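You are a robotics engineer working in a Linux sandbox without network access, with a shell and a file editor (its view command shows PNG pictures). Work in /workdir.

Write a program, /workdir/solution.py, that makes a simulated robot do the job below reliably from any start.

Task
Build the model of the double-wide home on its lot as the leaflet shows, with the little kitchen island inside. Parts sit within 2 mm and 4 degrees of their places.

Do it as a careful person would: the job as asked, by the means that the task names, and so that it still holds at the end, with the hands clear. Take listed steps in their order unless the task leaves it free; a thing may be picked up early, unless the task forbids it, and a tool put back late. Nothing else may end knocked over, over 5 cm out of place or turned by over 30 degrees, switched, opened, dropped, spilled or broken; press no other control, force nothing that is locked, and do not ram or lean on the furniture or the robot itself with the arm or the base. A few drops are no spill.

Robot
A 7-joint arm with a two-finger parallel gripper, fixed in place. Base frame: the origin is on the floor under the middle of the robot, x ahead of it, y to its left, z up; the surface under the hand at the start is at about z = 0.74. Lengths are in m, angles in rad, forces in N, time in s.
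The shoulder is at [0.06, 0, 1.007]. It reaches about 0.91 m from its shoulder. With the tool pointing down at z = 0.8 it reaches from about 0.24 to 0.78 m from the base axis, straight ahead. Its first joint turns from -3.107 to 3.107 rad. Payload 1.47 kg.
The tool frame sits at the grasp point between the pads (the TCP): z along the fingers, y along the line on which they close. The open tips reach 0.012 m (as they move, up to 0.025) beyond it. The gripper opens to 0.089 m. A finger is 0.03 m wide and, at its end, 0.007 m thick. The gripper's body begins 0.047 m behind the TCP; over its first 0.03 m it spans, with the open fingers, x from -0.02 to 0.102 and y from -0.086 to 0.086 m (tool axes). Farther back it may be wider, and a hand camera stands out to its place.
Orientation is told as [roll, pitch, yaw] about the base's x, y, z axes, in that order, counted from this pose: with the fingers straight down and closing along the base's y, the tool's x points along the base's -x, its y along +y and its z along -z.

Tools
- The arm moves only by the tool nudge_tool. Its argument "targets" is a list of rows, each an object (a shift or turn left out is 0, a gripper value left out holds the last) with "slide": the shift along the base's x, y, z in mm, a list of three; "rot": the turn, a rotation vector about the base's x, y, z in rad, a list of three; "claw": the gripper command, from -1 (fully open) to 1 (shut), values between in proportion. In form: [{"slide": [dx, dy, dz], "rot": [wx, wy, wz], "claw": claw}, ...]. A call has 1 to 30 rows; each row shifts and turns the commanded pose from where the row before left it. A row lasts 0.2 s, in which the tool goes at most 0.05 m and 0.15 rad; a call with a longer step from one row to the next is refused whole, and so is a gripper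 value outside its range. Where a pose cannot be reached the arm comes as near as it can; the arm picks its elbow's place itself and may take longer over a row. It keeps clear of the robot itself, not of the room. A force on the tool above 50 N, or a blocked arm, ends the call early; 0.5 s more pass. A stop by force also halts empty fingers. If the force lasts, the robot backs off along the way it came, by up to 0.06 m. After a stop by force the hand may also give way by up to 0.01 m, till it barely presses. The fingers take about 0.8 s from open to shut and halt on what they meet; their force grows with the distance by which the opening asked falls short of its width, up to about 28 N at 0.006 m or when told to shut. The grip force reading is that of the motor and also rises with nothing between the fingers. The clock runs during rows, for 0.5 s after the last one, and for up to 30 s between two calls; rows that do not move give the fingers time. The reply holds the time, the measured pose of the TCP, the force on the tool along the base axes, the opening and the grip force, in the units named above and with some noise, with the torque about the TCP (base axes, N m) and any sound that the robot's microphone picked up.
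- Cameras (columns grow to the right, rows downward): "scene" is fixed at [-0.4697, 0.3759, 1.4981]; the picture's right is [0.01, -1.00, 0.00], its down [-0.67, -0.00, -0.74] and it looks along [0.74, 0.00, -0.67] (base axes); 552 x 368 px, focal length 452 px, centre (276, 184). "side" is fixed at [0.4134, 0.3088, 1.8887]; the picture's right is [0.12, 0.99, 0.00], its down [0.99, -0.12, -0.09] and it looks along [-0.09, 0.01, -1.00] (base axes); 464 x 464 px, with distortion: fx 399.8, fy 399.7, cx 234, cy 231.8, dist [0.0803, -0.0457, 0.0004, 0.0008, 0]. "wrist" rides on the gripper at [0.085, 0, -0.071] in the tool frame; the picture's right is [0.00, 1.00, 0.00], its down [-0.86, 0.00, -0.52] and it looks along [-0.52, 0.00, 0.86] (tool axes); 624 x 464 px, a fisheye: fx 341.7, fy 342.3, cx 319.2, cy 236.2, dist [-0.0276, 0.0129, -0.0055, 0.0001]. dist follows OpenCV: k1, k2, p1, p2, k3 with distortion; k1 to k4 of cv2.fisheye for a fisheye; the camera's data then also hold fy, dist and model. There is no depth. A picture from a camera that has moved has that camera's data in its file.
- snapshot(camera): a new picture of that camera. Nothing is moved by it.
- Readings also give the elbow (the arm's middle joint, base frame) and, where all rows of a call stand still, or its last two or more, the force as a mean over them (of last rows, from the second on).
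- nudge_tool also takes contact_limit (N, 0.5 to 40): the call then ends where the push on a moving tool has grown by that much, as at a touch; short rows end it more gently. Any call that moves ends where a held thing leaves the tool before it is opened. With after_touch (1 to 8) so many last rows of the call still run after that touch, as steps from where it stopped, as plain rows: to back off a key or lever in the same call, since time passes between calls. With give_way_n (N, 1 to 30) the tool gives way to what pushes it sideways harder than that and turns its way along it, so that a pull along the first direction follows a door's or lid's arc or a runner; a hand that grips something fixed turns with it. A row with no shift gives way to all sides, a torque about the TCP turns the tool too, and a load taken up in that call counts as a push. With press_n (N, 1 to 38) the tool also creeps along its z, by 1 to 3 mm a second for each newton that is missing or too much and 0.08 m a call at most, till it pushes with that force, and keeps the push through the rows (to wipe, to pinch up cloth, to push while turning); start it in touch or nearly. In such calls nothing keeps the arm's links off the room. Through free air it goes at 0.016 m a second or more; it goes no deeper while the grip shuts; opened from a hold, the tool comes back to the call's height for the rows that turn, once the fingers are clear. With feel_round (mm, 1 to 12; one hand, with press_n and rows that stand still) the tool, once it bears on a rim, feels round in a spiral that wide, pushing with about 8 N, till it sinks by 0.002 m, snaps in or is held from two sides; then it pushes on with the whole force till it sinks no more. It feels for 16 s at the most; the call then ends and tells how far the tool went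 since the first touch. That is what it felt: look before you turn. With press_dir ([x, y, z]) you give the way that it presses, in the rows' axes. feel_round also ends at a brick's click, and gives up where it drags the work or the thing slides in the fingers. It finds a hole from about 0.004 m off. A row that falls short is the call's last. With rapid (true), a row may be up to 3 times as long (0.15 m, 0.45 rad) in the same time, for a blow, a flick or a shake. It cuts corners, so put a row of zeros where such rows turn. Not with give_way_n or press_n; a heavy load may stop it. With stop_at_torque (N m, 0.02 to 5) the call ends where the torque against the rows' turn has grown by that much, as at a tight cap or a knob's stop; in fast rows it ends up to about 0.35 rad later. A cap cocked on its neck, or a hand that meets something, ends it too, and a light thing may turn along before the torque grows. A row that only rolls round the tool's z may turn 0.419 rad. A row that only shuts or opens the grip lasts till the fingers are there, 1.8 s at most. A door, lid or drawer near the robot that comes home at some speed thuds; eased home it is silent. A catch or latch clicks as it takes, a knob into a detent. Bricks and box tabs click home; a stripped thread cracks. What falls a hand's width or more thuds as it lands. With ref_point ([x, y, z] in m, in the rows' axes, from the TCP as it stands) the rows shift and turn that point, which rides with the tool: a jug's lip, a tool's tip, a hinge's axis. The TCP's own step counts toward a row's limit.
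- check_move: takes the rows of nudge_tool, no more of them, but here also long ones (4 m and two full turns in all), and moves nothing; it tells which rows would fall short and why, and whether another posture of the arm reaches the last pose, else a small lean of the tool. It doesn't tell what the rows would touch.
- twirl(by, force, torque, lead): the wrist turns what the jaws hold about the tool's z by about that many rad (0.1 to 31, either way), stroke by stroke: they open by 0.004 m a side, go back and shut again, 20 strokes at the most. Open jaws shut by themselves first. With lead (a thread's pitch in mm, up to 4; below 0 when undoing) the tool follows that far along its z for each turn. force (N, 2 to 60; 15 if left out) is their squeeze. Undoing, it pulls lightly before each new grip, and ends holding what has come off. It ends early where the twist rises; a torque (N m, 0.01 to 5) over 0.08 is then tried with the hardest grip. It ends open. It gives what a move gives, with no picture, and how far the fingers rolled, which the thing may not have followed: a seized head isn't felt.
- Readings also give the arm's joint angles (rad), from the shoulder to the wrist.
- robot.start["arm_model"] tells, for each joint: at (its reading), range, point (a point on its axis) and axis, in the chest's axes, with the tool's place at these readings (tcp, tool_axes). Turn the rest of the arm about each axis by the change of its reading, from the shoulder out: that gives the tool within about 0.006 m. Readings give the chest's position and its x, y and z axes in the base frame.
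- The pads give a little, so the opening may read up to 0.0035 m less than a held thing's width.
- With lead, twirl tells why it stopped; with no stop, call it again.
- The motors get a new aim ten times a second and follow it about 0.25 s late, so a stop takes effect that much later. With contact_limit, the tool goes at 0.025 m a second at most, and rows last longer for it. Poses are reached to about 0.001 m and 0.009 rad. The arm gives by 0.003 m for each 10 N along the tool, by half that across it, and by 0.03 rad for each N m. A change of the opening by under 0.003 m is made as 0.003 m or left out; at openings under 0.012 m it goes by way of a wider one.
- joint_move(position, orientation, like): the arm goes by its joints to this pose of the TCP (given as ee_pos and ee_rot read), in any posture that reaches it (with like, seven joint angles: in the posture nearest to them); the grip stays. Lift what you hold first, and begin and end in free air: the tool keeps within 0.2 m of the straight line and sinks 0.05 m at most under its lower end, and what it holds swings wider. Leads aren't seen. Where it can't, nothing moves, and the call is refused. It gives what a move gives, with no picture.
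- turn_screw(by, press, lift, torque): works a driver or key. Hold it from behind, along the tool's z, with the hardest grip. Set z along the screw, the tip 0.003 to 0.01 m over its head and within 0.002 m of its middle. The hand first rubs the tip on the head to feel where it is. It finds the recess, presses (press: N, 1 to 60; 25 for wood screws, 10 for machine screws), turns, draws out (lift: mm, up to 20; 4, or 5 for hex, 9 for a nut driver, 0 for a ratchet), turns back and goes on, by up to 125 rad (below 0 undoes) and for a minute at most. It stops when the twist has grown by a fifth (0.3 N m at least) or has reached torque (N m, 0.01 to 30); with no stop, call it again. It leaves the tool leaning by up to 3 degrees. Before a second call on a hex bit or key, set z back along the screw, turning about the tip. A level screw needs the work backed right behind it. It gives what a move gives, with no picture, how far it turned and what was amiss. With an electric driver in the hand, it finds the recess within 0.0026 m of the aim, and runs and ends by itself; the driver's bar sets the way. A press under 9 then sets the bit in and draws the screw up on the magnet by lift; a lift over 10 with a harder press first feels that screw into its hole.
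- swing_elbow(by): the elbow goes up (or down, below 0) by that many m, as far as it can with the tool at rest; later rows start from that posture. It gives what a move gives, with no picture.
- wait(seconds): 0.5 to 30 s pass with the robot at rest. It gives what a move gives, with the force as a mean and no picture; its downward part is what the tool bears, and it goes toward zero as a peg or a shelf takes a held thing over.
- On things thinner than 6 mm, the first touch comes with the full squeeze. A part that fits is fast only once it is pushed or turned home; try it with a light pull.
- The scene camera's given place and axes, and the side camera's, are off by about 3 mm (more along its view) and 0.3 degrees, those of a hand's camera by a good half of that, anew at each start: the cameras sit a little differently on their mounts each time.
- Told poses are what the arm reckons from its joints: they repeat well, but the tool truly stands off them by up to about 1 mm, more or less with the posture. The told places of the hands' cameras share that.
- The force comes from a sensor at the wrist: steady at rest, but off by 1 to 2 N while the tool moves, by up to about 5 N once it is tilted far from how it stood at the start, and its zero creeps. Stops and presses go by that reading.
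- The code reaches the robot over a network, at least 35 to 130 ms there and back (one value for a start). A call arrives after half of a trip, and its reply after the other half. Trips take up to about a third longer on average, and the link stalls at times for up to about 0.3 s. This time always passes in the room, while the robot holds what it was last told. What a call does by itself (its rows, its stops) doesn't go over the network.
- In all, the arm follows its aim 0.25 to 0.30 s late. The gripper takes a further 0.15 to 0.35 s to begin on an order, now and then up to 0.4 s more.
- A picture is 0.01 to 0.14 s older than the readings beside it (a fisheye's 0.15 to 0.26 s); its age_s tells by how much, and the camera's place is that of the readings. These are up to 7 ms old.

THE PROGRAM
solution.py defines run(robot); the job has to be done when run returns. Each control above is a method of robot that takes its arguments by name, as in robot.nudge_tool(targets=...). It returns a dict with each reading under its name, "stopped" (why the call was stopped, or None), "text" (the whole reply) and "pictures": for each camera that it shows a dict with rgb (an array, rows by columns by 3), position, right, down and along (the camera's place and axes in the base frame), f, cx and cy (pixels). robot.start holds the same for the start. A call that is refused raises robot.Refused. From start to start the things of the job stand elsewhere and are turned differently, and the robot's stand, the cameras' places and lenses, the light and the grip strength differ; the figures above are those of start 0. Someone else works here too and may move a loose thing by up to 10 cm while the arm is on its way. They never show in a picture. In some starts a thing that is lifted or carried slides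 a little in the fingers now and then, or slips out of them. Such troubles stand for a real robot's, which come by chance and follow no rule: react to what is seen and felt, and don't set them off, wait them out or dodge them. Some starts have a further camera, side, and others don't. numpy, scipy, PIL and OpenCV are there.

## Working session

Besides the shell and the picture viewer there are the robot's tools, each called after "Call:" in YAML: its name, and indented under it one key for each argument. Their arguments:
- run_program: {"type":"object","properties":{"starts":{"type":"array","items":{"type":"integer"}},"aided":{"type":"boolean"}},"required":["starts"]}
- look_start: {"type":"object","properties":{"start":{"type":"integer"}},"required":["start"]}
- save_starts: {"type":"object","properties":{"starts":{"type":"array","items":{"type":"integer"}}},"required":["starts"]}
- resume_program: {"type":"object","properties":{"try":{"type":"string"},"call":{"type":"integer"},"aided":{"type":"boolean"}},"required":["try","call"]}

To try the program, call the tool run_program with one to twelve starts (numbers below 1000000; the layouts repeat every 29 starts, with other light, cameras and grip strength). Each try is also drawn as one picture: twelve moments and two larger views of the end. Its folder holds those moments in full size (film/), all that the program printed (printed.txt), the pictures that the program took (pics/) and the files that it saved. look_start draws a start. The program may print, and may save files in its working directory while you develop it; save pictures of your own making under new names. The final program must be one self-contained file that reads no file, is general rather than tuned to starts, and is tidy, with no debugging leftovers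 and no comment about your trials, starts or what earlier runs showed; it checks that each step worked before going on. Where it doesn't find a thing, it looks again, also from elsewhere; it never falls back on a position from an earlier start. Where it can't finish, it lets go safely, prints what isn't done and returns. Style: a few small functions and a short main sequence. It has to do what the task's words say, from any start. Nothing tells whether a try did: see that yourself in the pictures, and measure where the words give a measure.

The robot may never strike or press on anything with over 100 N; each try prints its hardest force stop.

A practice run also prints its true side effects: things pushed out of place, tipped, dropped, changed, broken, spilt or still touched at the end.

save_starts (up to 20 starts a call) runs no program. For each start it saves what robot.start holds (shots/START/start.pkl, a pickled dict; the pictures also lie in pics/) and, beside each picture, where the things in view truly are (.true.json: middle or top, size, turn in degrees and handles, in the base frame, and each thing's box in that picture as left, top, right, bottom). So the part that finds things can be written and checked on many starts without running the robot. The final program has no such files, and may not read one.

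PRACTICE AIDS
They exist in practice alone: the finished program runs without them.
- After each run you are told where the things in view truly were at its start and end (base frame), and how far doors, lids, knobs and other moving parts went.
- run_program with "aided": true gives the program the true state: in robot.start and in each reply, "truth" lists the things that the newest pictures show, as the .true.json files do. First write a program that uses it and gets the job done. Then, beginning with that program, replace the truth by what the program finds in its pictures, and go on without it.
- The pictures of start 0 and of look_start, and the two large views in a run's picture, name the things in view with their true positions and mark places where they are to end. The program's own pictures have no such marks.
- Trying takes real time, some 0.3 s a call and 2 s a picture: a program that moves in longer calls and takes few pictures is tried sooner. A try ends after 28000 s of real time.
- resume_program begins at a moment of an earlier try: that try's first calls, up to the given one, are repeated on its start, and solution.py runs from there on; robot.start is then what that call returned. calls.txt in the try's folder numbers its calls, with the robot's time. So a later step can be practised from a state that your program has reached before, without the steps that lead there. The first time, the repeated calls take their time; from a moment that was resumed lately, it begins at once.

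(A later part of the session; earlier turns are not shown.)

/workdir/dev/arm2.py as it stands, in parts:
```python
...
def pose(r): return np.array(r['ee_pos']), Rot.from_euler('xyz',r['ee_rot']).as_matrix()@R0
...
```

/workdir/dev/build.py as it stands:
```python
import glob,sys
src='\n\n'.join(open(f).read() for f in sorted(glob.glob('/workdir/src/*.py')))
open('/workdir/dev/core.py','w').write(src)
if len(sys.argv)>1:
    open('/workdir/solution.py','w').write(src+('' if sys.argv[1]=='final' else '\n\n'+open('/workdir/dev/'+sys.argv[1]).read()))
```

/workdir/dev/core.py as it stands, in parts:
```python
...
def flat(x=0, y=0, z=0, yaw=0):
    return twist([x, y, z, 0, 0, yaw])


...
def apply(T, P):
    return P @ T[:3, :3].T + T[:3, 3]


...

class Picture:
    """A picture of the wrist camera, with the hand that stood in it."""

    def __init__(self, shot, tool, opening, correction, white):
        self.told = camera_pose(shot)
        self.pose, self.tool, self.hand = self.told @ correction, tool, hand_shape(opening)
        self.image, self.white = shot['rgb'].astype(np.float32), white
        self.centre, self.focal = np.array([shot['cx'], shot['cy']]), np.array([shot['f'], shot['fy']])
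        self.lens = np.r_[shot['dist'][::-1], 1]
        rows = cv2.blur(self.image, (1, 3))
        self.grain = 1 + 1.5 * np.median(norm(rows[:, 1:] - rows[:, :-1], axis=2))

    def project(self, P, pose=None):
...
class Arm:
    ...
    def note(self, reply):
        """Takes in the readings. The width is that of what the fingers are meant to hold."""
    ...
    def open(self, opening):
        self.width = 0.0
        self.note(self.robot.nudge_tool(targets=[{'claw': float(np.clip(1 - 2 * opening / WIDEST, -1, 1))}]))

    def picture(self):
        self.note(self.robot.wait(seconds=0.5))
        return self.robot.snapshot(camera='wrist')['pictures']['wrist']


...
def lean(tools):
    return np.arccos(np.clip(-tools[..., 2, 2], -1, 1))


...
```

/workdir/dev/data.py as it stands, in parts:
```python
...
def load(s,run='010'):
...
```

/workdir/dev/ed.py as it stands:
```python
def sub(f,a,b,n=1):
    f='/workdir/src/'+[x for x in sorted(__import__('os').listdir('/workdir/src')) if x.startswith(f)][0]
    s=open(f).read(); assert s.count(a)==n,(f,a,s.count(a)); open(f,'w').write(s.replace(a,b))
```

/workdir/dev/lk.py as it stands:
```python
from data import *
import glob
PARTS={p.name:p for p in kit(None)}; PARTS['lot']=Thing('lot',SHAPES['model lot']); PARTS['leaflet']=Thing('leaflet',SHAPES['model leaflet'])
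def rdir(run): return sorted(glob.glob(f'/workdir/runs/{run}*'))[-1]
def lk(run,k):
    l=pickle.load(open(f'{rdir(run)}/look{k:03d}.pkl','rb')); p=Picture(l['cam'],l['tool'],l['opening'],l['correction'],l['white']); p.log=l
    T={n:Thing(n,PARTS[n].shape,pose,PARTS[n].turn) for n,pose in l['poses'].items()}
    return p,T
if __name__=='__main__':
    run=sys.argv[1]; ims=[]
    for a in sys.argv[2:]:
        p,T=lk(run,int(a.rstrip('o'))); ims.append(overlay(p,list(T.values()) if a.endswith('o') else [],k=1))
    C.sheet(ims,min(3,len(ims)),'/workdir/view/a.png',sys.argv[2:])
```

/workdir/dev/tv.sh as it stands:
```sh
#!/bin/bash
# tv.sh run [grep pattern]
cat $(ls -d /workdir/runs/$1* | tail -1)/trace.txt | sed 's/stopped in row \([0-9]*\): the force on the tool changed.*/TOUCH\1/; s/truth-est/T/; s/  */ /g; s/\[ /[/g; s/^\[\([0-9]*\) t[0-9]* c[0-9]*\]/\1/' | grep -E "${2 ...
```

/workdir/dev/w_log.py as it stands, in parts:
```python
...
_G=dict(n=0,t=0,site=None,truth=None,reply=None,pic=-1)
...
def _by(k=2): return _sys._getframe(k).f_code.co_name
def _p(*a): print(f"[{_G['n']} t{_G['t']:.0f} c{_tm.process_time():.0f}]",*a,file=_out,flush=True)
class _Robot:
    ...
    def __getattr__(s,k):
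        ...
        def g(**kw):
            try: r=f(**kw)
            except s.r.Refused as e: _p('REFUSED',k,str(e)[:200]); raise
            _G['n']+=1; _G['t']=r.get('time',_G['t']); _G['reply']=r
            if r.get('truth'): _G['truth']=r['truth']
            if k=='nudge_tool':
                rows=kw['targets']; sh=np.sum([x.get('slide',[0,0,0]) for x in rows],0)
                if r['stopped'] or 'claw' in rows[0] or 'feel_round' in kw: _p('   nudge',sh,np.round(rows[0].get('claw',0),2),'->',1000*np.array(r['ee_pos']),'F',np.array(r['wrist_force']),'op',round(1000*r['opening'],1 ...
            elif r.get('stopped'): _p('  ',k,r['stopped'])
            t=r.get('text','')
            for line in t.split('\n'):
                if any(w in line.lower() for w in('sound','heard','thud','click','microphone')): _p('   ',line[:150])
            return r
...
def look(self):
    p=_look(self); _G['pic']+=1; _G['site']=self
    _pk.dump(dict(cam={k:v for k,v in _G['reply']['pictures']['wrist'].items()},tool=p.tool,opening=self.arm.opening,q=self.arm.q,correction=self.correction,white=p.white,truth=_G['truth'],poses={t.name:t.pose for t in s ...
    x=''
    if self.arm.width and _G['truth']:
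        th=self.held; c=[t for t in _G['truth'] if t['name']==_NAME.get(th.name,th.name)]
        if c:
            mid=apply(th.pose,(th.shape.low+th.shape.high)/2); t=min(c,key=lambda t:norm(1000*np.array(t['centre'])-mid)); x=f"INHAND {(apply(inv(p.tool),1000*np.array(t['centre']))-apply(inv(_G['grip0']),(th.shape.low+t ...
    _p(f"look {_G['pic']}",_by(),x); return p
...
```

```bash
cd /workdir/dev; export OMP_NUM_THREADS=1 OPENBLAS_NUM_THREADS=1; ./tv.sh 028_start167 | awk '/PLAN island/{c++} c>=1' | grep -vE 'look_at|nudge \[0 0 0\]|is_there (porch|stair|cream|grey)|sight_building' | cut -c1-150 | head -70
```

```text
188 PLAN island inf 
188 PLAN island inf 
188 PLAN island inf 
188 PLAN island inf 
188 PLAN island inf 
198 look 35 sight 
198 fit:is_there island+0 0.72 sh0.45 [0.2 -0.2 0. ] [-0. 0. -4.] T [-0.2 0. -0.5] yaw 0.2 tilt 0/0
201 look 36 sight 
201 fit:is_there island+0 0.65 sh0.23 [-0.2 -0.1 -0. ] [-0. 0. -1.] T [0. -0.1 -0.5] yaw 0.2 tilt 0/0
204 look 37 sight 
211 STOCK
226 fit:is_there island+0 0.74 sh0.53 [2.5 -5.7 -0. ] [0. 0. -5.] T [0.1 -0.1 -0.5] yaw 0.2 tilt 0/0
226 STOCKED ['island'] missing []
226 PLAN island inf 
226 PLAN island inf 
226 PLAN island inf 
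226 PLAN island inf 
226 PLAN island inf 
232 look 41 sight 
232 fit:is_there island+0 0.76 sh0.45 [0.5 -0.2 0. ] [0. 0. -7.] T [-0.1 0.4 -0.5] yaw 0.7 tilt 0/0
235 look 42 sight 
235 fit:is_there island+0 0.64 sh0.22 [-0.1 0.2 -0. ] [-0. 0. -12.] T [-0.1 0.2 -0.5] yaw 1.3 tilt 0/0
238 look 43 sight 
240 nudge [0. 0. -6.] 0 -> [263.6 673.9 780.4] F [-0.4 -0.1 -0.2] op 0.0 TOUCH5
246 STOCK
263 fit:is_there island+0 0.54 sh0.53 [-0.7 2.9 -0. ] [0. 0. -3.] T [-4.8 4.9 -0.5] yaw -0.6 tilt 0/0
263 STOCKED ['island'] missing []
263 PLAN island inf 
263 PLAN island 7.1 w12.9 at [-8.6 0. 33.9] lean 15/10 skew [11. -0. 2.] head 180 to [-0. -0. 1.] [87. 478. 740.]
268 look 47 sight 
268 fit:is_there island+0 0.62 sh0.52 [-1.6 0.1 -0. ] [0. -0. 0.] T [-3.8 3.6 -0.5] yaw -0.6 tilt 0/0
272 look 48 sight 
272 fit:is_there island+0 0.74 sh0.53 [-4.5 -0.2 -0. ] [-0. -0. 2.] T [-0.7 0.4 -0.5] yaw -0.7 tilt 0/0
276 look 49 sight 
276 fit:is_there island+0 0.61 sh0.53 [-0.4 -0.2 -0. ] [-0. -0. -19.] T [-0.3 0.2 -0.5] yaw 0.4 tilt 0/0
277 nudge [-0.2 -0.42 -3.96] 0 -> [245. 694.9 777.7] F [-0.4 -0.3 0.3] op 22.6 TOUCH1
278 FAILED the fingers did not close on it
282 STOCK
294 SIGHT island 0.49 T [0.2 0.1 -0.5] yaw -0.0 tilt 0/6
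311 SIGHT island 0.55 T [-0.2 -0.3 -1.1] yaw 0.0 tilt 0/1
311 STOCKED ['island'] missing []
311 PLAN island inf 
311 PLAN island 7.8 w12.9 at [4.7 -0. 34.6] lean 20/10 skew [-17. -0. 3.] head 0 to [0. 0. 1.] [87. 478. 740.]
319 look 56 sight 
319 fit:is_there island+0 0.76 sh0.53 [0.1 -0.2 -0. ] [-0. -0. 4.] T [-0.2 -0.4 -0.5] yaw -0.2 tilt 0/0
322 look 57 sight 
322 fit:is_there island+0 0.74 sh0.54 [0. 0.7 0. ] [-0. 0. -2.] T [0.4 0. -0.5] yaw -0.1 tilt 0/0
325 look 58 sight 
325 fit:is_there island+0 0.72 sh0.44 [0.1 0.2 0. ] [-0. 0. -14.] T [0.6 0.1 -0.5] yaw 0.7 tilt 0/0
326 nudge [0. 0. -6.] 0 -> [253.6 692. 781. ] F [-0.4 -0.1 -1.1] op 0.0 TOUCH5
332 STOCK
345 fit:is_there island+0 0.36 sh0.53 [1.3 0.3 -0. ] [-0. 0. -31.] T [8.3 -10.7 -0.5] yaw 0.8 tilt 0/0
345 STOCKED ['island'] missing []
345 PLAN island inf 
345 PLAN island inf 
345 PLAN island inf 
345 PLAN island inf 
345 PLAN island inf 
350 look 62 sight 
350 fit:is_there island+0 0.46 sh0.53 [-2. 0.2 0. ] [-0. -0. 15.] T [7.3 -9. -0.5] yaw -0.0 tilt 0/0
353 look 63 sight 
353 fit:is_there island+0 0.21 sh0.21 [0.2 -0.4 0. ] [0. 0. 0.] T [7.1 -9.4 -0.5] yaw -0.0 tilt 0/0
353 FAILED the island is not where it was
357 STOCK
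368 SIGHT island 0.58 T [-0.9 -0.1 -0.7] yaw 0.3 tilt 0/7
385 SIGHT island 0.55 T [-0.7 0.1 0.2] yaw 0.3 tilt 0/3
385 STOCKED ['island'] missing []
385 PLAN island inf 
385 PLAN island inf 
385 PLAN island inf 
```

```bash
cd /workdir/dev; export OMP_NUM_THREADS=1 OPENBLAS_NUM_THREADS=1; ./tv.sh 028_start135 | head -60 | grep -v 'look ' | cut -c1-150; python3 lk.py 028_start135 1o 3 4o 5 6o 12o
```

```text
5 identify lot [327. -13. 740.] T [2.2 -2.6 0. ] yaw 0.5 tilt 0/0
5 identify leaflet - 
8 identify leaflet [523. 33. 740.] T [22.3 -1.4 -0. ] yaw -0.2 tilt 0/0
32 fit:calibrate lot+0 0.62 sh0.35 [0.4 -0.3 -2. ] [-2. 4. 1.] T [2.5 -2.2 2. ] yaw 0.4 tilt 0/0
32 fit:calibrate lot+0 0.61 sh0.46 [-1. 1.9 0.3] [0. 6. 0.] T [0.3 -3.6 -0.3] yaw 0.5 tilt 0/0
32 fit:calibrate lot+0 0.73 sh0.42 [4.3 0.3 -0.1] [-1. 0. 1.] T [1.8 1.7 0.1] yaw 0.4 tilt 0/0
32 fit:calibrate lot+0 0.70 sh0.42 [0.8 3.9 -0. ] [3. 2. 1.] T [-1.7 -1.8 0. ] yaw 0.4 tilt 0/0
32 fit:calibrate lot+0 0.84 sh0.10 [0.3 0.1 -1.5] [0. -5. 2.] T [2.1 -2.4 1.5] yaw 0.3 tilt 0/0
32 fit:calibrate lot+0 0.68 sh0.23 [-0.6 0.2 -0.9] [2. 2. 3.] T [2. -3.2 0.9] yaw 0.3 tilt 0/0
32 fit:calibrate lot+0 0.68 sh0.30 [0.9 0.6 0.9] [2. 5. 2.] T [1.6 -1.7 -0.9] yaw 0.4 tilt 0/0
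32 fit:calibrate lot+0 0.70 sh0.23 [0.5 0.4 1.4] [-1. 8. 3.] T [1.7 -2. -1.4] yaw 0.3 tilt 0/0
32 CALIB [0.62 -1.91 -0.71] [-0.96 4.63 -0.64]
32 identify back chassis - 
32 identify front chassis - 
32 identify grey section [370. 504. 740.] T [0.4 -1.4 -0. ] yaw 0.6 tilt 0/0
32 identify cream section [378. 373. 740.] T [0. -1. -0.] yaw -0.3 tilt 0/0
32 identify island [502. 458. 740.] T [-0.3 -1.1 -0.5] yaw 0.3 tilt 0/0
32 identify chimney roof [337. -297. 740.] T [1.2 0.3 -0. ] yaw 0.6 tilt 0/0
32 identify cooler roof [346. -217. 740.] T [0.3 0.3 -0.5] yaw 0.2 tilt 0/0
32 identify ridge cap - 
32 identify porch [535. 356. 740.] T [-0. -1.4 -0. ] yaw -0.1 tilt 0/0
32 identify stairway [548. 432. 740.] T [-0.3 -0.7 -0. ] yaw -0.4 tilt 0/0
32 identify canopy [517. -331. 740.] T [0.8 0.2 -0. ] yaw 0.1 tilt 0/0
32 identify sign [481. -247. 740.] T [1.2 -0.1 -0. ] yaw -0.5 tilt 0/0
32 identify tree [569. -430. 740.] T [1.2 0.8 -0.8] yaw 10.0 tilt 0/0
32 fit:find_fixtures rim+0 0.70 sh0.32 [0. 14.5 -0. ] [0. 0. -5.] 
42 SIGHT back chassis 0.13 T [203.9 808.1 -3.2] yaw 86.0 tilt 0/8
42 SIGHT front chassis 0.14 T [195.6 725.8 -19. ] yaw -1.0 tilt 0/91
42 SIGHT ridge cap 0.40 T [1. -0.2 0.3] yaw -0.3 tilt 0/1
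53 SIGHT ridge cap 0.40 T [1. 0.2 0.4] yaw -0.3 tilt 0/0
64 SIGHT back chassis 0.14 T [-287. 717.7 -6.5] yaw -89.9 tilt 0/15
64 SIGHT front chassis 0.14 T [-284. 757.8 -10.6] yaw -88.3 tilt 0/13
72 FAILED there is no free way
72 FAILED there is no free way
77 SIGHT back chassis 0.16 T [132.7 488.1 -16.6] yaw 89.2 tilt 0/73
77 SIGHT front chassis 0.15 T [135.3 486.1 -16.6] yaw 89.2 tilt 0/79
92 SIGHT back chassis 0.18 T [-252.5 495.7 -24. ] yaw -88.5 tilt 0/61
```

View /workdir/view/a.png

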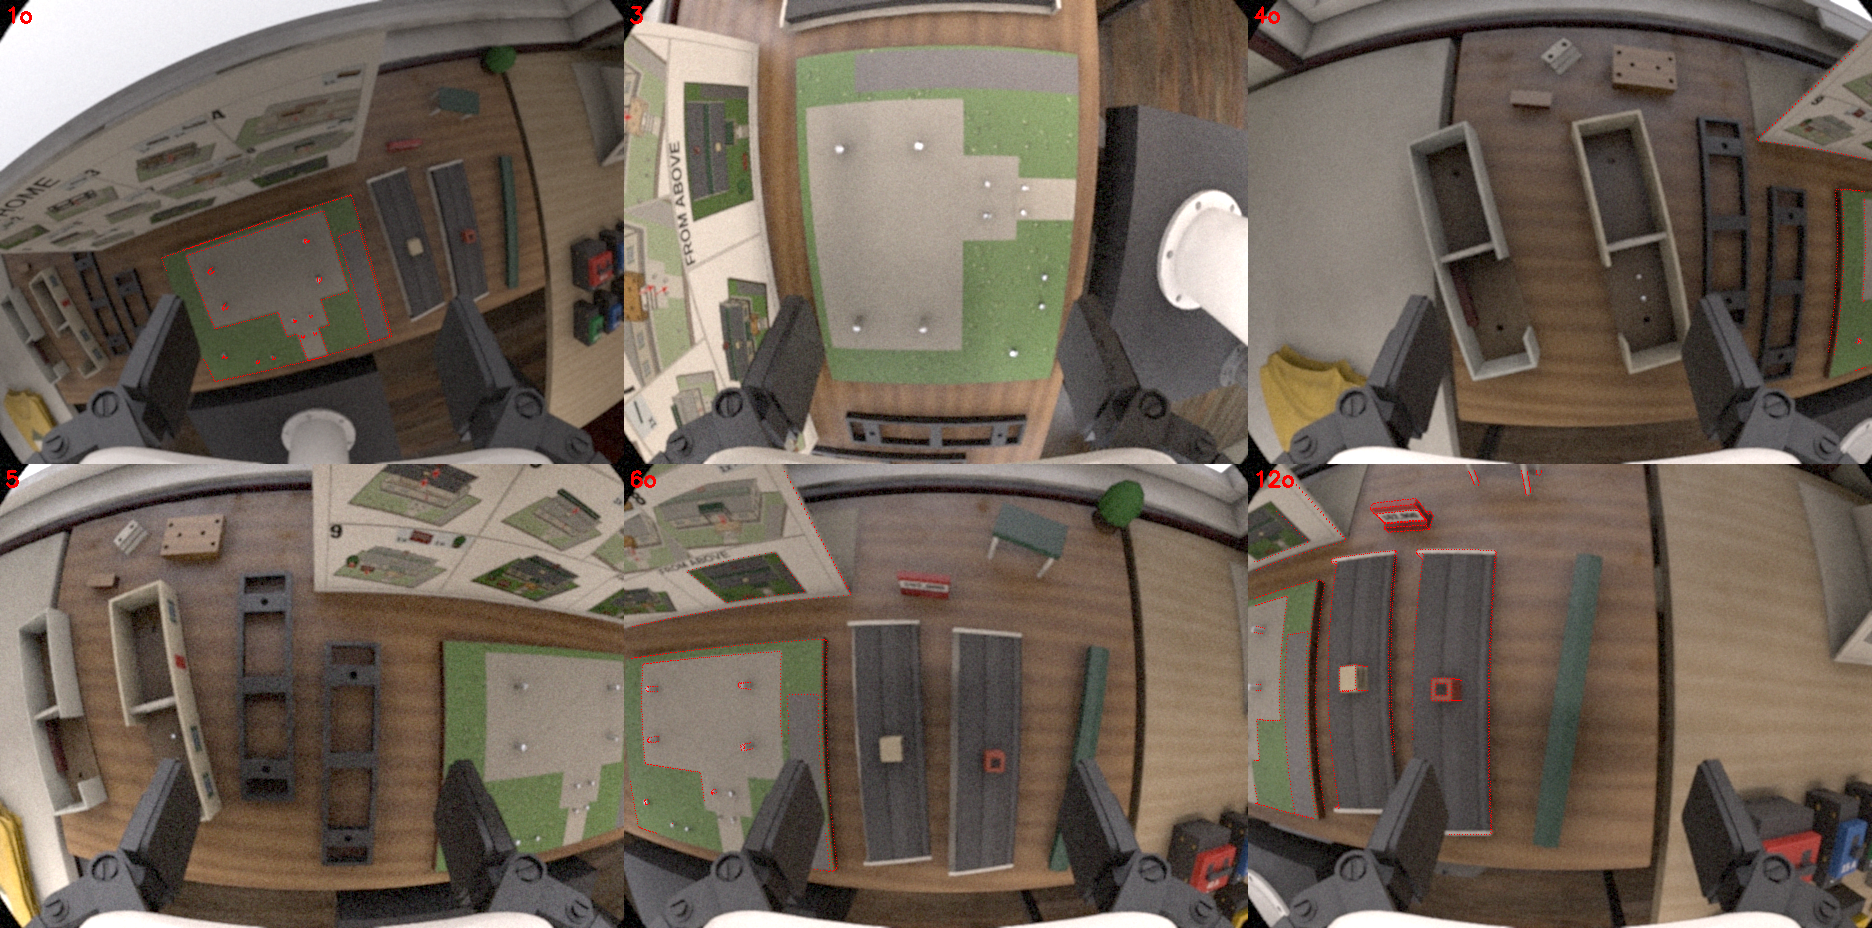

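```bash
cd /workdir/dev; export OMP_NUM_THREADS=1 OPENBLAS_NUM_THREADS=1; cat > gr.py <<'EOF'
from lk import *
import os
out=[]
for d in sorted(glob.glob('/workdir/runs/02[0-8]*')):
    if not os.path.exists(d+'/look020.pkl'): continue
    try: P=[lk(d.split('/')[-1],k)[0] for k in (3,4,5,12,20)]
    except Exception as e: continue
    out.append((np.mean([p.grain/p.image.mean() for p in P])*100,d.split('/')[-1],np.round([p.grain for p in P],1),np.round([p.image.mean() for p in P])))
for o in sorted(out): print('%.1f'%o[0],*o[1:])
g=[]
for s in range(40):
    w=pickle.load(open(f'/workdir/shots/{s}/start.pkl','rb'))['pictures']['wrist']; p=Picture(w,np.eye(4),80,np.eye(4),np.ones(3)); g.append((round(float(p.grain),1),s))
print(sorted(g))
p=lk('028_start135',5)[0]; im=p.image[250:330,130:200]; n=im-cv2.GaussianBlur(im,(0,0),3)
print(n.std((0,1)),np.corrcoef(n.reshape(-1,3).T)); print([np.corrcoef(n[:,k:,1].ravel(),n[:,:-k,1].ravel())[0,1].round(2) for k in(1,2,3)])
for y,x in ((20,200),(250,520),(350,130),(200,160),(440,300),(300,330)): im=p.image[y:y+14,x:x+14]; print(im.mean().round(),(im-cv2.GaussianBlur(im,(0,0),2)).std().round(1),end=' | ')
EOF
python3 gr.py
```

```text
5.2 028_start131 [2.7 2.8 2.7 2.5 3.3] [48. 54. 52. 68. 52.]
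5.2 025_start116 [3.1 3.1 3.1 2.7 2.8] [59. 59. 58. 63. 45.]
5.4 020_start100 [3.1 2.8 2.9 2.6 2.6] [69. 48. 53. 57. 37.]
5.4 024_start120 [2.8 2.9 2.9 3.3 2.7] [45. 55. 54. 55. 61.]
5.5 025_start122 [2.7 2.9 2.9 2.6 2.6] [46. 49. 56. 58. 42.]
5.7 028_start167 [2.9 2.9 2.9 2.6 2.7] [53. 50. 50. 55. 40.]
5.7 025_start118 [3.2 3.3 3.3 3.1 3.1] [51. 53. 60. 57. 62.]
5.7 028_start150 [3.5 3.7 3.7 3.3 3.5] [56. 59. 69. 72. 56.]
5.8 028_start140 [3.3 3.3 3.2 3.9 3.5] [60. 59. 59. 76. 50.]
5.9 024_start128 [2.9 3.1 3.1 2.8 2.9] [45. 50. 52. 56. 47.]
6.0 021_start102 [2.8 2.9 2.9 2.7 3.1] [44. 48. 50. 55. 45.]
6.3 022_start119 [3.9 4.1 3.9 3.7 3.7] [62. 66. 56. 71. 53.]
6.3 025_start117 [3.3 3.5 3.3 3.7 3.2] [45. 55. 52. 58. 64.]
6.4 024_start124 [3.7 3.9 3.7 3.5 3.9] [55. 53. 55. 65. 66.]
7.0 025_start125 [3.1 2.9 2.9 2.7 2.7] [52. 33. 41. 51. 33.]
7.1 022_start138 [3.7 3.7 3.7 4.2 3.7] [55. 48. 52. 65. 49.]
7.2 025_start121 [3.3 3.5 3.4 3.2 3.2] [47. 49. 48. 59. 34.]
7.4 028_start133 [3.9 3.7 3.9 4.1 3.6] [60. 46. 52. 57. 46.]
7.5 025_start123 [3.5 3.7 3.5 3.4 3.3] [47. 48. 47. 62. 37.]
7.6 021_start103 [3.7 3.7 3.7 3.5 4. ] [43. 46. 50. 59. 52.]
8.1 023_start139 [4.5 4.1 4.2 4.1 4.1] [64. 44. 48. 58. 51.]
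8.3 023_start148 [3.9 4.1 4.  3.7 3.7] [48. 51. 52. 51. 35.]
8.7 025_start126 [4.5 4.6 4.7 4.4 4.9] [45. 48. 60. 66. 53.]
8.8 020_start101 [4.  4.2 4.1 4.  3.9] [44. 48. 46. 56. 38.]
8.8 023_start127 [4.3 4.5 4.5 4.3 4.3] [48. 53. 54. 57. 40.]
9.9 024_start142 [5.1 5.3 5.2 4.9 4.9] [50. 53. 52. 62. 43.]
10.1 024_start143 [4.4 4.5 4.5 4.6 4.3] [40. 41. 46. 46. 48.]
11.5 024_start134 [5.8 5.9 5.6 5.9 5.5] [58. 67. 46. 62. 33.]
12.0 028_start135 [5.6 5.5 5.5 5.5 5.7] [56. 44. 38. 46. 52.]
[(2.8, 10), (2.8, 23), (2.9, 19), (2.9, 20), (3.1, 4), (3.1, 24), (3.1, 25), (3.2, 33), (3.4, 8), (3.4, 21), (3.4, 35), (3.5, 9), (3.5, 18), (3.5, 28), (3.5, 39), (3.7, 6), (3.7, 13), (3.7, 14), (3.9, 11), (3.9, 32), (4.0, 15), (4.0, 30), (4.1, 3), (4.1, 31), (4.2, 5), (4.3, 26), (4.4, 2), (4.4, 22), (4.5, 29), (4.8, 34), (4.9, 12), (5.1, 37), (5.2, 36), (5.4, 0), (5.4, 1), (5.4, 7), (5.4, 16), (5.6, 38), (5.9, 17), (6.3, 27)]
[6.02 5.72 5.45] [[1.   0.96 0.93]
 [0.96 1.   0.95]
 [0.93 0.95 1.  ]]
[np.float64(0.73), np.float64(0.28), np.float64(-0.07)]
15.0 4.8 | 53.0 2.3 | 42.0 2.7 | 34.0 6.6 | 17.0 2.6 | 13.0 2.6 | 
```

```bash
cd /workdir/dev; cat > w_avg.py <<'EOF'
def run(robot):
    import time
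    robot.wait(seconds=0.5); S=[]
    for k in range(6):
        t=time.time(); r=robot.snapshot(camera='wrist'); s=r['pictures']['wrist']; S.append(s)
        m=dict(s); m['rgb']=np.mean([x['rgb'] for x in S],0)
        print(k,r['time'],s.get('age_s'),round(time.time()-t,2),s['rgb'].mean().round(2),'grain',Picture(s,np.eye(4),80,np.eye(4),np.ones(3)).grain,'of mean',Picture(m,np.eye(4),80,np.eye(4),np.ones(3)).grain)
EOF
cd ..; python3 dev/build.py w_avg.py; sed -n 20,30p runs/028_start135/calls.txt
```

```text
20 32.4 s wait
21 32.4 s snapshot
22 34.9 s joint_move
23 35.9 s wait
24 36.0 s snapshot
25 37.4 s joint_move
26 39.8 s joint_move
27 42.1 s joint_move
28 43.1 s wait
29 43.2 s snapshot
30 44.7 s joint_move
```

Call:
resume_program:
  try: "028_start135"
  call: 5

```text
start 135: the program crashed; ended at 8 s after 2 calls; force stops 0; side effects: none; picture: runs/029_start135/film.png
truly, at the start (base frame, m): model lot middle [0.329, -0.016, 0.755], turned -89.0 degrees; model chassis middle [0.333, 0.21, 0.746], turned -1.0 degrees; model chassis middle [0.394, 0.281, 0.746], turned 1.0 degrees; cream model section middle [0.378, 0.372, 0.76], turned 13.0 degrees; grey model section middle [0.37, 0.503, 0.76], turned -163.0 degrees; model island middle [0.502, 0.457, 0.746], turned 83.0 degrees; cooler roof middle [0.346, -0.218, 0.755], turned 3.0 degrees; chimney roof middle [0.338, -0.298, 0.758], turned 0.0 degrees; ridge cap middle [0.331, -0.382, 0.752], turned -9.0 degrees; model porch middle [0.535, 0.355, 0.748], turned -93.0 degrees; model stairway middle [0.548, 0.431, 0.746], turned -43.0 degrees; porch canopy middle [0.518, -0.331, 0.768], turned 71.0 degrees; model tree middle [0.57, -0.429, 0.778], turned -165.0 degrees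; yard sign middle [0.482, -0.247, 0.758], turned 83.0 degrees; model leaflet middle [0.524, 0.031, 0.89], turned -90.0 degrees; wide window middle [0.656, 0.05, 1.085], slid to -0.0 (shut 0.0, open 0.3)
truly, at the end (base frame, m): model lot middle [0.329, -0.016, 0.755], turned -89.0 degrees; model chassis middle [0.333, 0.21, 0.746], turned -1.0 degrees; model chassis middle [0.394, 0.281, 0.746], turned 1.0 degrees; cream model section middle [0.378, 0.372, 0.76], turned 13.0 degrees; grey model section middle [0.37, 0.503, 0.76], turned -163.0 degrees; model island middle [0.502, 0.457, 0.746], turned 83.0 degrees; cooler roof middle [0.346, -0.218, 0.755], turned 3.0 degrees; chimney roof middle [0.338, -0.298, 0.758], turned 0.0 degrees; ridge cap middle [0.331, -0.382, 0.752], turned -9.0 degrees; model porch middle [0.535, 0.355, 0.748], turned -93.0 degrees; model stairway middle [0.548, 0.431, 0.746], turned -43.0 degrees; porch canopy middle [0.518, -0.331, 0.768], turned 71.0 degrees; model tree middle [0.57, -0.429, 0.778], turned -165.0 degrees; yard sign middle [0.482, -0.247, 0.758], turned 83.0 degrees; wide window middle [0.656, 0.05, 1.085], slid to -0.0 (shut 0.0, open 0.3); model leaflet middle [0.524, 0.031, 0.89], turned -90.0 degrees
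truly, parts that move: wide window slides from 0 (shut) to 300 (open) mm: -0 at the start, -0 to -0 on the way, -0 at the end
Traceback (most recent call last):
  File "solution.py", line 1688, in run
    print(k,r['time'],s.get('age_s'),round(time.time()-t,2),s['rgb'].mean().round(2),'grain',Picture(s,np.eye(4),80,np.eye(4),np.ones(3)).grain,'of mean',Picture(m,np.eye(4),80,np.eye(4),np.ones(3)).grain)
            ~^^^^^^^^
KeyError: 'time'
```

```bash
cd /workdir/dev; sed -i "s/r\['time'\],/r['text'][:80],/" w_avg.py; cd ..; python3 dev/build.py w_avg.py
```

```text
(no output)
```

Call:
resume_program:
  try: "028_start135"
  call: 5

```text
start 135: the program ran to its end; ended at 9 s after 7 calls; force stops 0; side effects: none; picture: runs/030_start135/film.png
truly, at the start (base frame, m): model lot middle [0.329, -0.016, 0.755], turned -89.0 degrees; model chassis middle [0.333, 0.21, 0.746], turned -1.0 degrees; model chassis middle [0.394, 0.281, 0.746], turned 1.0 degrees; cream model section middle [0.378, 0.372, 0.76], turned 13.0 degrees; grey model section middle [0.37, 0.503, 0.76], turned -163.0 degrees; model island middle [0.502, 0.457, 0.746], turned 83.0 degrees; cooler roof middle [0.346, -0.218, 0.755], turned 3.0 degrees; chimney roof middle [0.338, -0.298, 0.758], turned 0.0 degrees; ridge cap middle [0.331, -0.382, 0.752], turned -9.0 degrees; model porch middle [0.535, 0.355, 0.748], turned -93.0 degrees; model stairway middle [0.548, 0.431, 0.746], turned -43.0 degrees; porch canopy middle [0.518, -0.331, 0.768], turned 71.0 degrees; model tree middle [0.57, -0.429, 0.778], turned -165.0 degrees; yard sign middle [0.482, -0.247, 0.758], turned 83.0 degrees; model leaflet middle [0.524, 0.031, 0.89], turned -90.0 degrees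; wide window middle [0.656, 0.05, 1.085], slid to -0.0 (shut 0.0, open 0.3)
truly, at the end (base frame, m): model lot middle [0.329, -0.016, 0.755], turned -89.0 degrees; model chassis middle [0.333, 0.21, 0.746], turned -1.0 degrees; model chassis middle [0.394, 0.281, 0.746], turned 1.0 degrees; cream model section middle [0.378, 0.372, 0.76], turned 13.0 degrees; grey model section middle [0.37, 0.503, 0.76], turned -163.0 degrees; model island middle [0.502, 0.457, 0.746], turned 83.0 degrees; cooler roof middle [0.346, -0.218, 0.755], turned 3.0 degrees; chimney roof middle [0.338, -0.298, 0.758], turned 0.0 degrees; ridge cap middle [0.331, -0.382, 0.752], turned -9.0 degrees; model porch middle [0.535, 0.355, 0.748], turned -93.0 degrees; model stairway middle [0.548, 0.431, 0.746], turned -43.0 degrees; porch canopy middle [0.518, -0.331, 0.768], turned 71.0 degrees; model tree middle [0.57, -0.429, 0.778], turned -165.0 degrees; yard sign middle [0.482, -0.247, 0.758], turned 83.0 degrees; wide window middle [0.656, 0.05, 1.085], slid to -0.0 (shut 0.0, open 0.3); model leaflet middle [0.524, 0.031, 0.89], turned -90.0 degrees
truly, parts that move: wide window slides from 0 (shut) to 300 (open) mm: -0 at the start, -0 to -0 on the way, -0 at the end
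0 taken 0.165 1.63 49.49 grain 5.5552187 of mean 5.5552187
1 taken 0.166 1.58 55.97 grain 5.6368203 of mean 4.482104
2 taken 0.189 1.42 60.57 grain 5.716991 of mean 4.0046263
3 taken 0.179 1.4 52.76 grain 5.636809 of mean 3.6954846
4 taken 0.17 1.47 52.21 grain 5.636809 of mean 3.4839478
5 taken 0.16 1.41 56.61 grain 5.6904163 of mean 3.3407593
```

```bash
cd /workdir/dev; export OMP_NUM_THREADS=1 OPENBLAS_NUM_THREADS=1; python3 - <<'EOF'
from ed import sub
sub('30', '''class Picture:
''', '''def graininess(image):
    rows = cv2.blur(image, (1, 3))
    return 1 + 1.5 * np.median(norm(rows[:, 1:] - rows[:, :-1], axis=2))


class Picture:
''')
sub('30', '''        rows = cv2.blur(self.image, (1, 3))
        self.grain = 1 + 1.5 * np.median(norm(rows[:, 1:] - rows[:, :-1], axis=2))
''', '''        self.grain = graininess(self.image)
''')
sub('40', '''        self.note(self.robot.wait(seconds=0.5))
        return self.robot.snapshot(camera='wrist')['pictures']['wrist']
''', '''        """The mean of as many of the wrist camera's pictures as it takes to quiet their grain."""
        self.note(self.robot.wait(seconds=0.5))
        images = []
        for _ in range(6):
            shot = self.robot.snapshot(camera='wrist')['pictures']['wrist']
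            images.append(shot['rgb'])
            mean = np.mean(images, 0, np.float32)
            if graininess(mean) < 3.6:
                break
        return {**shot, 'rgb': mean}
''')
s=open('w_log.py').read()
s=s.replace("cam={k:v for k,v in _G['reply']['pictures']['wrist'].items()}","cam={**_G['reply']['pictures']['wrist'],'rgb':p.image.astype(np.float16)}")
s=s.replace("if r['stopped'] or 'claw' in rows[0] or 'feel_round' in kw:","if r['stopped'] or 'claw' in rows[0] or 'feel_round' in kw or _by(4)=='drag':")
s+='''_pd=plan_drag
def plan_drag(part,things):
    r=_pd(part,things)
    if r.goal is not None: _p('DRAG',f'c{r.cost:.1f} lean {np.degrees(lean(part.pose@r.reach)):.0f}',(inv(_G['site'].table)@part.pose)[:2,3].round(1),(inv(_G['site'].table)@(r.goal-part.pose))[:2,3].round(1))
    return r
'''
open('w_log.py','w').write(s)
EOF
./tv.sh 028_start167 | awk '/^385 STOCKED/{c++} c>=1' | grep -vE 'look|nudge \[0 0 0\]|is_there (porch|stair|cream|grey)|sight_building|PLAN island inf|STOCK$' | cut -c1-150 | head -60
python3 - <<'EOF'
from lk import *
L=flat(422,481,740,-np.pi/4); last=None
for k in range(30,130):
    try: l=pickle.load(open(f'/workdir/runs/028_start167/look{k:03d}.pkl','rb'))
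    except: break
    t={x['name']:x for x in l['truth']}
    s=[(apply(inv(L),1000*np.array(t[n]['centre']))[:2].round().tolist(),t[n]['yaw']+45) if n in t else None for n in('model island','model leaflet','model porch')]
    s=[a or (last[i] if last else None) for i,a in enumerate(s)]
    if s!=last: print(k,l['by'],s)
    last=s
EOF
python3 lk.py 028_start167 37o 43o 49o 58o 62o 63o
```

```text
385 STOCKED ['island'] missing []
392 fit:is_there island+0 0.70 sh0.53 [0.2 1.1 -0. ] [-0. 0. 3.] T [0. 0.6 -0.5] yaw 0.2 tilt 0/0
395 fit:is_there island+0 0.73 sh0.48 [0.1 -0.5 -0. ] [-0. -0. -3.] T [-0.3 0.2 -0.5] yaw 0.4 tilt 0/0
398 fit:is_there island+0 0.68 sh0.35 [-0. 0.6 -0. ] [-0. 0. -6.] T [0.2 0.6 -0.5] yaw 0.7 tilt 0/0
400 nudge [0. 0. -6.] 0 -> [271. 668.1 781.1] F [-0.2 0.1 -0.9] op 0.0 TOUCH5
420 fit:is_there island+0 0.78 sh0.53 [8.3 -2.8 -0. ] [-0. 0. 7.] T [0.3 -0.5 -0.5] yaw -0.1 tilt 0/0
420 STOCKED ['island'] missing []
420 PLAN island 7.6 w12.9 at [13.6 -0. 33.1] lean 15/10 skew [-11. -0. 2.] head 0 to [0. 0. 1.] [87. 478. 740.]
427 fit:is_there island+0 0.77 sh0.53 [-0.2 0. -0. ] [0. -0. -5.] T [0.1 -0.3 -0.5] yaw 0.2 tilt 0/0
430 fit:is_there island+0 0.73 sh0.54 [-0.1 -0. -0. ] [-0. 0. 2.] T [0.1 -0.2 -0.5] yaw 0.1 tilt 0/0
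433 fit:is_there island+0 0.62 sh0.45 [-0.2 -0.2 -0. ] [-0. -0. 3.] T [-0.2 -0.2 -0.5] yaw -0.0 tilt 0/0
453 fit:is_there island+0 0.76 sh0.53 [-6. 3.4 -0. ] [-0. 0. -21.] T [0.4 -0.1 -0.5] yaw 0.1 tilt 0/0
453 STOCKED ['island'] missing []
460 fit:is_there island+0 0.69 sh0.53 [-0.8 -0.1 -0. ] [-0. -0. 8.] T [-0.2 0.4 -0.5] yaw -0.3 tilt 0/0
463 fit:is_there island+0 0.76 sh0.44 [0.6 0.3 -0. ] [0. -0. -12.] T [0.4 0.2 -0.5] yaw 0.4 tilt 0/0
466 fit:is_there island+0 0.73 sh0.32 [-0.1 -0.1 -0. ] [0. 0. -4.] T [0.3 0.2 -0.5] yaw 0.6 tilt 0/0
468 nudge [0. 0. -6.] 0 -> [267.6 668.4 781.2] F [-0.8 -0.3 -0.5] op 0.0 TOUCH5
488 fit:is_there island+0 0.55 sh0.53 [1.9 -3.5 0. ] [-0. 0. 3.] T [-2.4 3.7 -0.5] yaw -0.1 tilt 0/0
488 STOCKED ['island'] missing []
488 PLAN island 8.5 w12.9 at [9.2 -0. 33.4] lean 26/20 skew [-16. -0. 6.] head 0 to [0. 0. 1.] [87. 478. 740.]
493 fit:is_there island+0 0.79 sh0.53 [3.8 -0.1 -0. ] [0. -0. -8.] T [-0.2 0.6 -0.5] yaw 0.4 tilt 0/0
497 fit:is_there island+0 0.70 sh0.53 [0.4 -0.1 -0. ] [0. 0. 10.] T [0. 0.2 -0.5] yaw -0.2 tilt 0/0
498 nudge [12.76 -2.07 -26.93] 0 -> [250.3 688.1 779.4] F [0.2 -0.5 -0.6] op 23.3 TOUCH6
498 FAILED the hand met something on its way
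515 fit:is_there island+0 0.81 sh0.53 [-0.4 0.1 -0. ] [-0. -0. 0.] T [-0.1 0.6 -0.5] yaw -0.2 tilt 0/0
515 STOCKED ['island'] missing []
515 PLAN island 9.2 w12.9 at [13.6 -0. 33.1] lean 15/10 skew [-11. -0. 2.] head 0 to [0. 0. 1.] [87. 478. 740.]
522 fit:is_there island+0 0.77 sh0.53 [0.1 0.1 -0. ] [0. -0. -7.] T [0. 0.6 -0.5] yaw 0.3 tilt 0/0
525 fit:is_there island+0 0.73 sh0.54 [0.2 0.1 -0. ] [-0. -0. 5.] T [0.2 0.4 -0.5] yaw -0.0 tilt 0/0
528 fit:is_there island+0 0.62 sh0.44 [-0.4 0. -0. ] [-0. -0. 16.] T [0. 0.7 -0.5] yaw -1.0 tilt 0/0
529 nudge [0. 0. -6.] 0 -> [264. 683.2 781.3] F [-0.4 0. -1.1] op 0.0 TOUCH5
549 fit:is_there island+0 0.81 sh0.53 [-5.9 0.8 -0. ] [-0. -0. -15.] T [0. 0.2 -0.5] yaw -0.3 tilt 0/0
549 STOCKED ['island'] missing []
554 fit:is_there island+0 0.80 sh0.53 [-0.1 0.3 -0. ] [0. -0. 7.] T [0.3 0.5 -0.5] yaw -0.7 tilt 0/0
557 fit:is_there island+0 0.64 sh0.18 [0.8 -0.1 -0. ] [0. -0. -5.] T [0.7 -0.2 -0.5] yaw -0.4 tilt 0/0
562 PICKED miss [-0.6 0. 0.2] op 0.0
567 fit:sight_load porch+0 0.87 sh0.66 [0.6 0.3 0.1] [-1. 1. -3.] T [-0.4 -0.6 -0.5] yaw -0.2 tilt 0/0
567 fit:sight_load porch+0 0.86 sh0.66 [0.3 0.3 0.3] [-0. 6. -3.] T [-0.3 -0.4 -0.4] yaw -0.2 tilt 0/0
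569 nudge [0. 0. -23.] 0 -> [89.4 480.8 771.1] F [0.5 -0.3 0.4] op 40.0 TOUCH18
571 PLAN island 9.5 w12.9 at [9.2 -0. 33.4] lean 26/20 skew [-16. -0. 6.] head 0 to [0. 0. 1.] [17. 549. 740.]
578 fit:is_there island+0 0.79 sh0.53 [-1. 0.2 -0. ] [0. 0. -0.] T [0.2 0.8 -0.5] yaw -0.4 tilt 0/0
581 fit:is_there island+0 0.77 sh0.54 [-0.2 -0.5 -0. ] [0. -0. 1.] T [-0.3 0.7 -0.5] yaw -0.5 tilt 0/0
584 fit:is_there island+0 0.61 sh0.45 [0.3 0. -0. ] [0. 0. -2.] T [-0.1 0.4 -0.5] yaw -0.3 tilt 0/0
586 nudge [0. 0. -6.] 0 -> [270.2 670.3 781.2] F [-0.6 0. -0.5] op 0.0 TOUCH5
605 identify lot [325. 315. 740.] T [-0.5 -0. 0. ] yaw 0.5 tilt 0/0
605 fit:is_there island+0 0.31 sh0.53 [5.3 -2.7 0. ] [-0. 0. 3.] T [-13.3 -5. -0.5] yaw 0.4 tilt 0/0
605 SIGHT grey section 0.25 T [10.7 -203. 17.4] yaw -177.1 tilt 0/83
610 SIGHT grey section 0.28 T [-1.1 0.5 1. ] yaw 0.4 tilt 0/1
610 fit:is_there island+0 0.33 sh0.53 [7.7 -2.7 -0. ] [-0. 0. 3.] T [-11.8 -7. -0.5] yaw 0.4 tilt 0/0
610 SIGHT island 0.67 T [-0.7 -0. -0.7] yaw -0.1 tilt 0/1
627 SIGHT island 0.65 T [-0.6 0.1 -0.2] yaw -0.2 tilt 0/1
646 SIGHT grey section 0.31 T [-0.5 -0.8 -0.9] yaw 0.4 tilt 0/0
661 SIGHT grey section 0.51 T [-0.8 -0.4 0.4] yaw 0.4 tilt 0/0
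661 STOCKED ['island'] missing []
663 END
30 sight [([-260.0, 35.0], 177.0), ([0.0, 0.0], 0.0), ([-271.0, -15.0], -1.0)]
38 look_at [([-253.0, 21.0], 177.0), ([1.0, -2.0], 0.0), ([-271.0, -15.0], -1.0)]
44 look_at [([-269.0, 28.0], 176.0), ([1.0, -2.0], 0.0), ([-271.0, -15.0], -1.0)]
50 look_at [([-265.0, 33.0], 175.0), ([1.0, -2.0], 0.0), ([-270.0, -14.0], -1.0)]
59 look_at [([-240.0, 25.0], 174.0), ([1.0, -3.0], 1.0), ([-270.0, -14.0], -1.0)]
73 look_at [([-255.0, 30.0], 174.0), ([1.0, -3.0], 1.0), ([-270.0, -14.0], -1.0)]
79 look_at [([-242.0, 23.0], 173.0), ([2.0, -5.0], 1.0), ([-270.0, -14.0], -1.0)]
85 look_at [([-256.0, 31.0], 173.0), ([2.0, -5.0], 1.0), ([-270.0, -14.0], -1.0)]
90 look_at [([-256.0, 31.0], 173.0), ([2.0, -5.0], 1.0), ([-269.0, -15.0], 0.0)]
96 look_at [([-242.0, 25.0], 172.0), ([2.0, -5.0], 1.0), ([-269.0, -15.0], 0.0)]
102 lower [([-242.0, 25.0], 172.0), ([2.0, -5.0], 1.0), ([-235.0, -239.0], -90.0)]
103 sight [([-242.0, 25.0], 172.0), ([2.0, -5.0], 1.0), ([-235.0, -238.0], -90.0)]
106 look_at [([-264.0, 5.0], 173.0), ([2.0, -5.0], 1.0), ([-235.0, -238.0], -90.0)]
```

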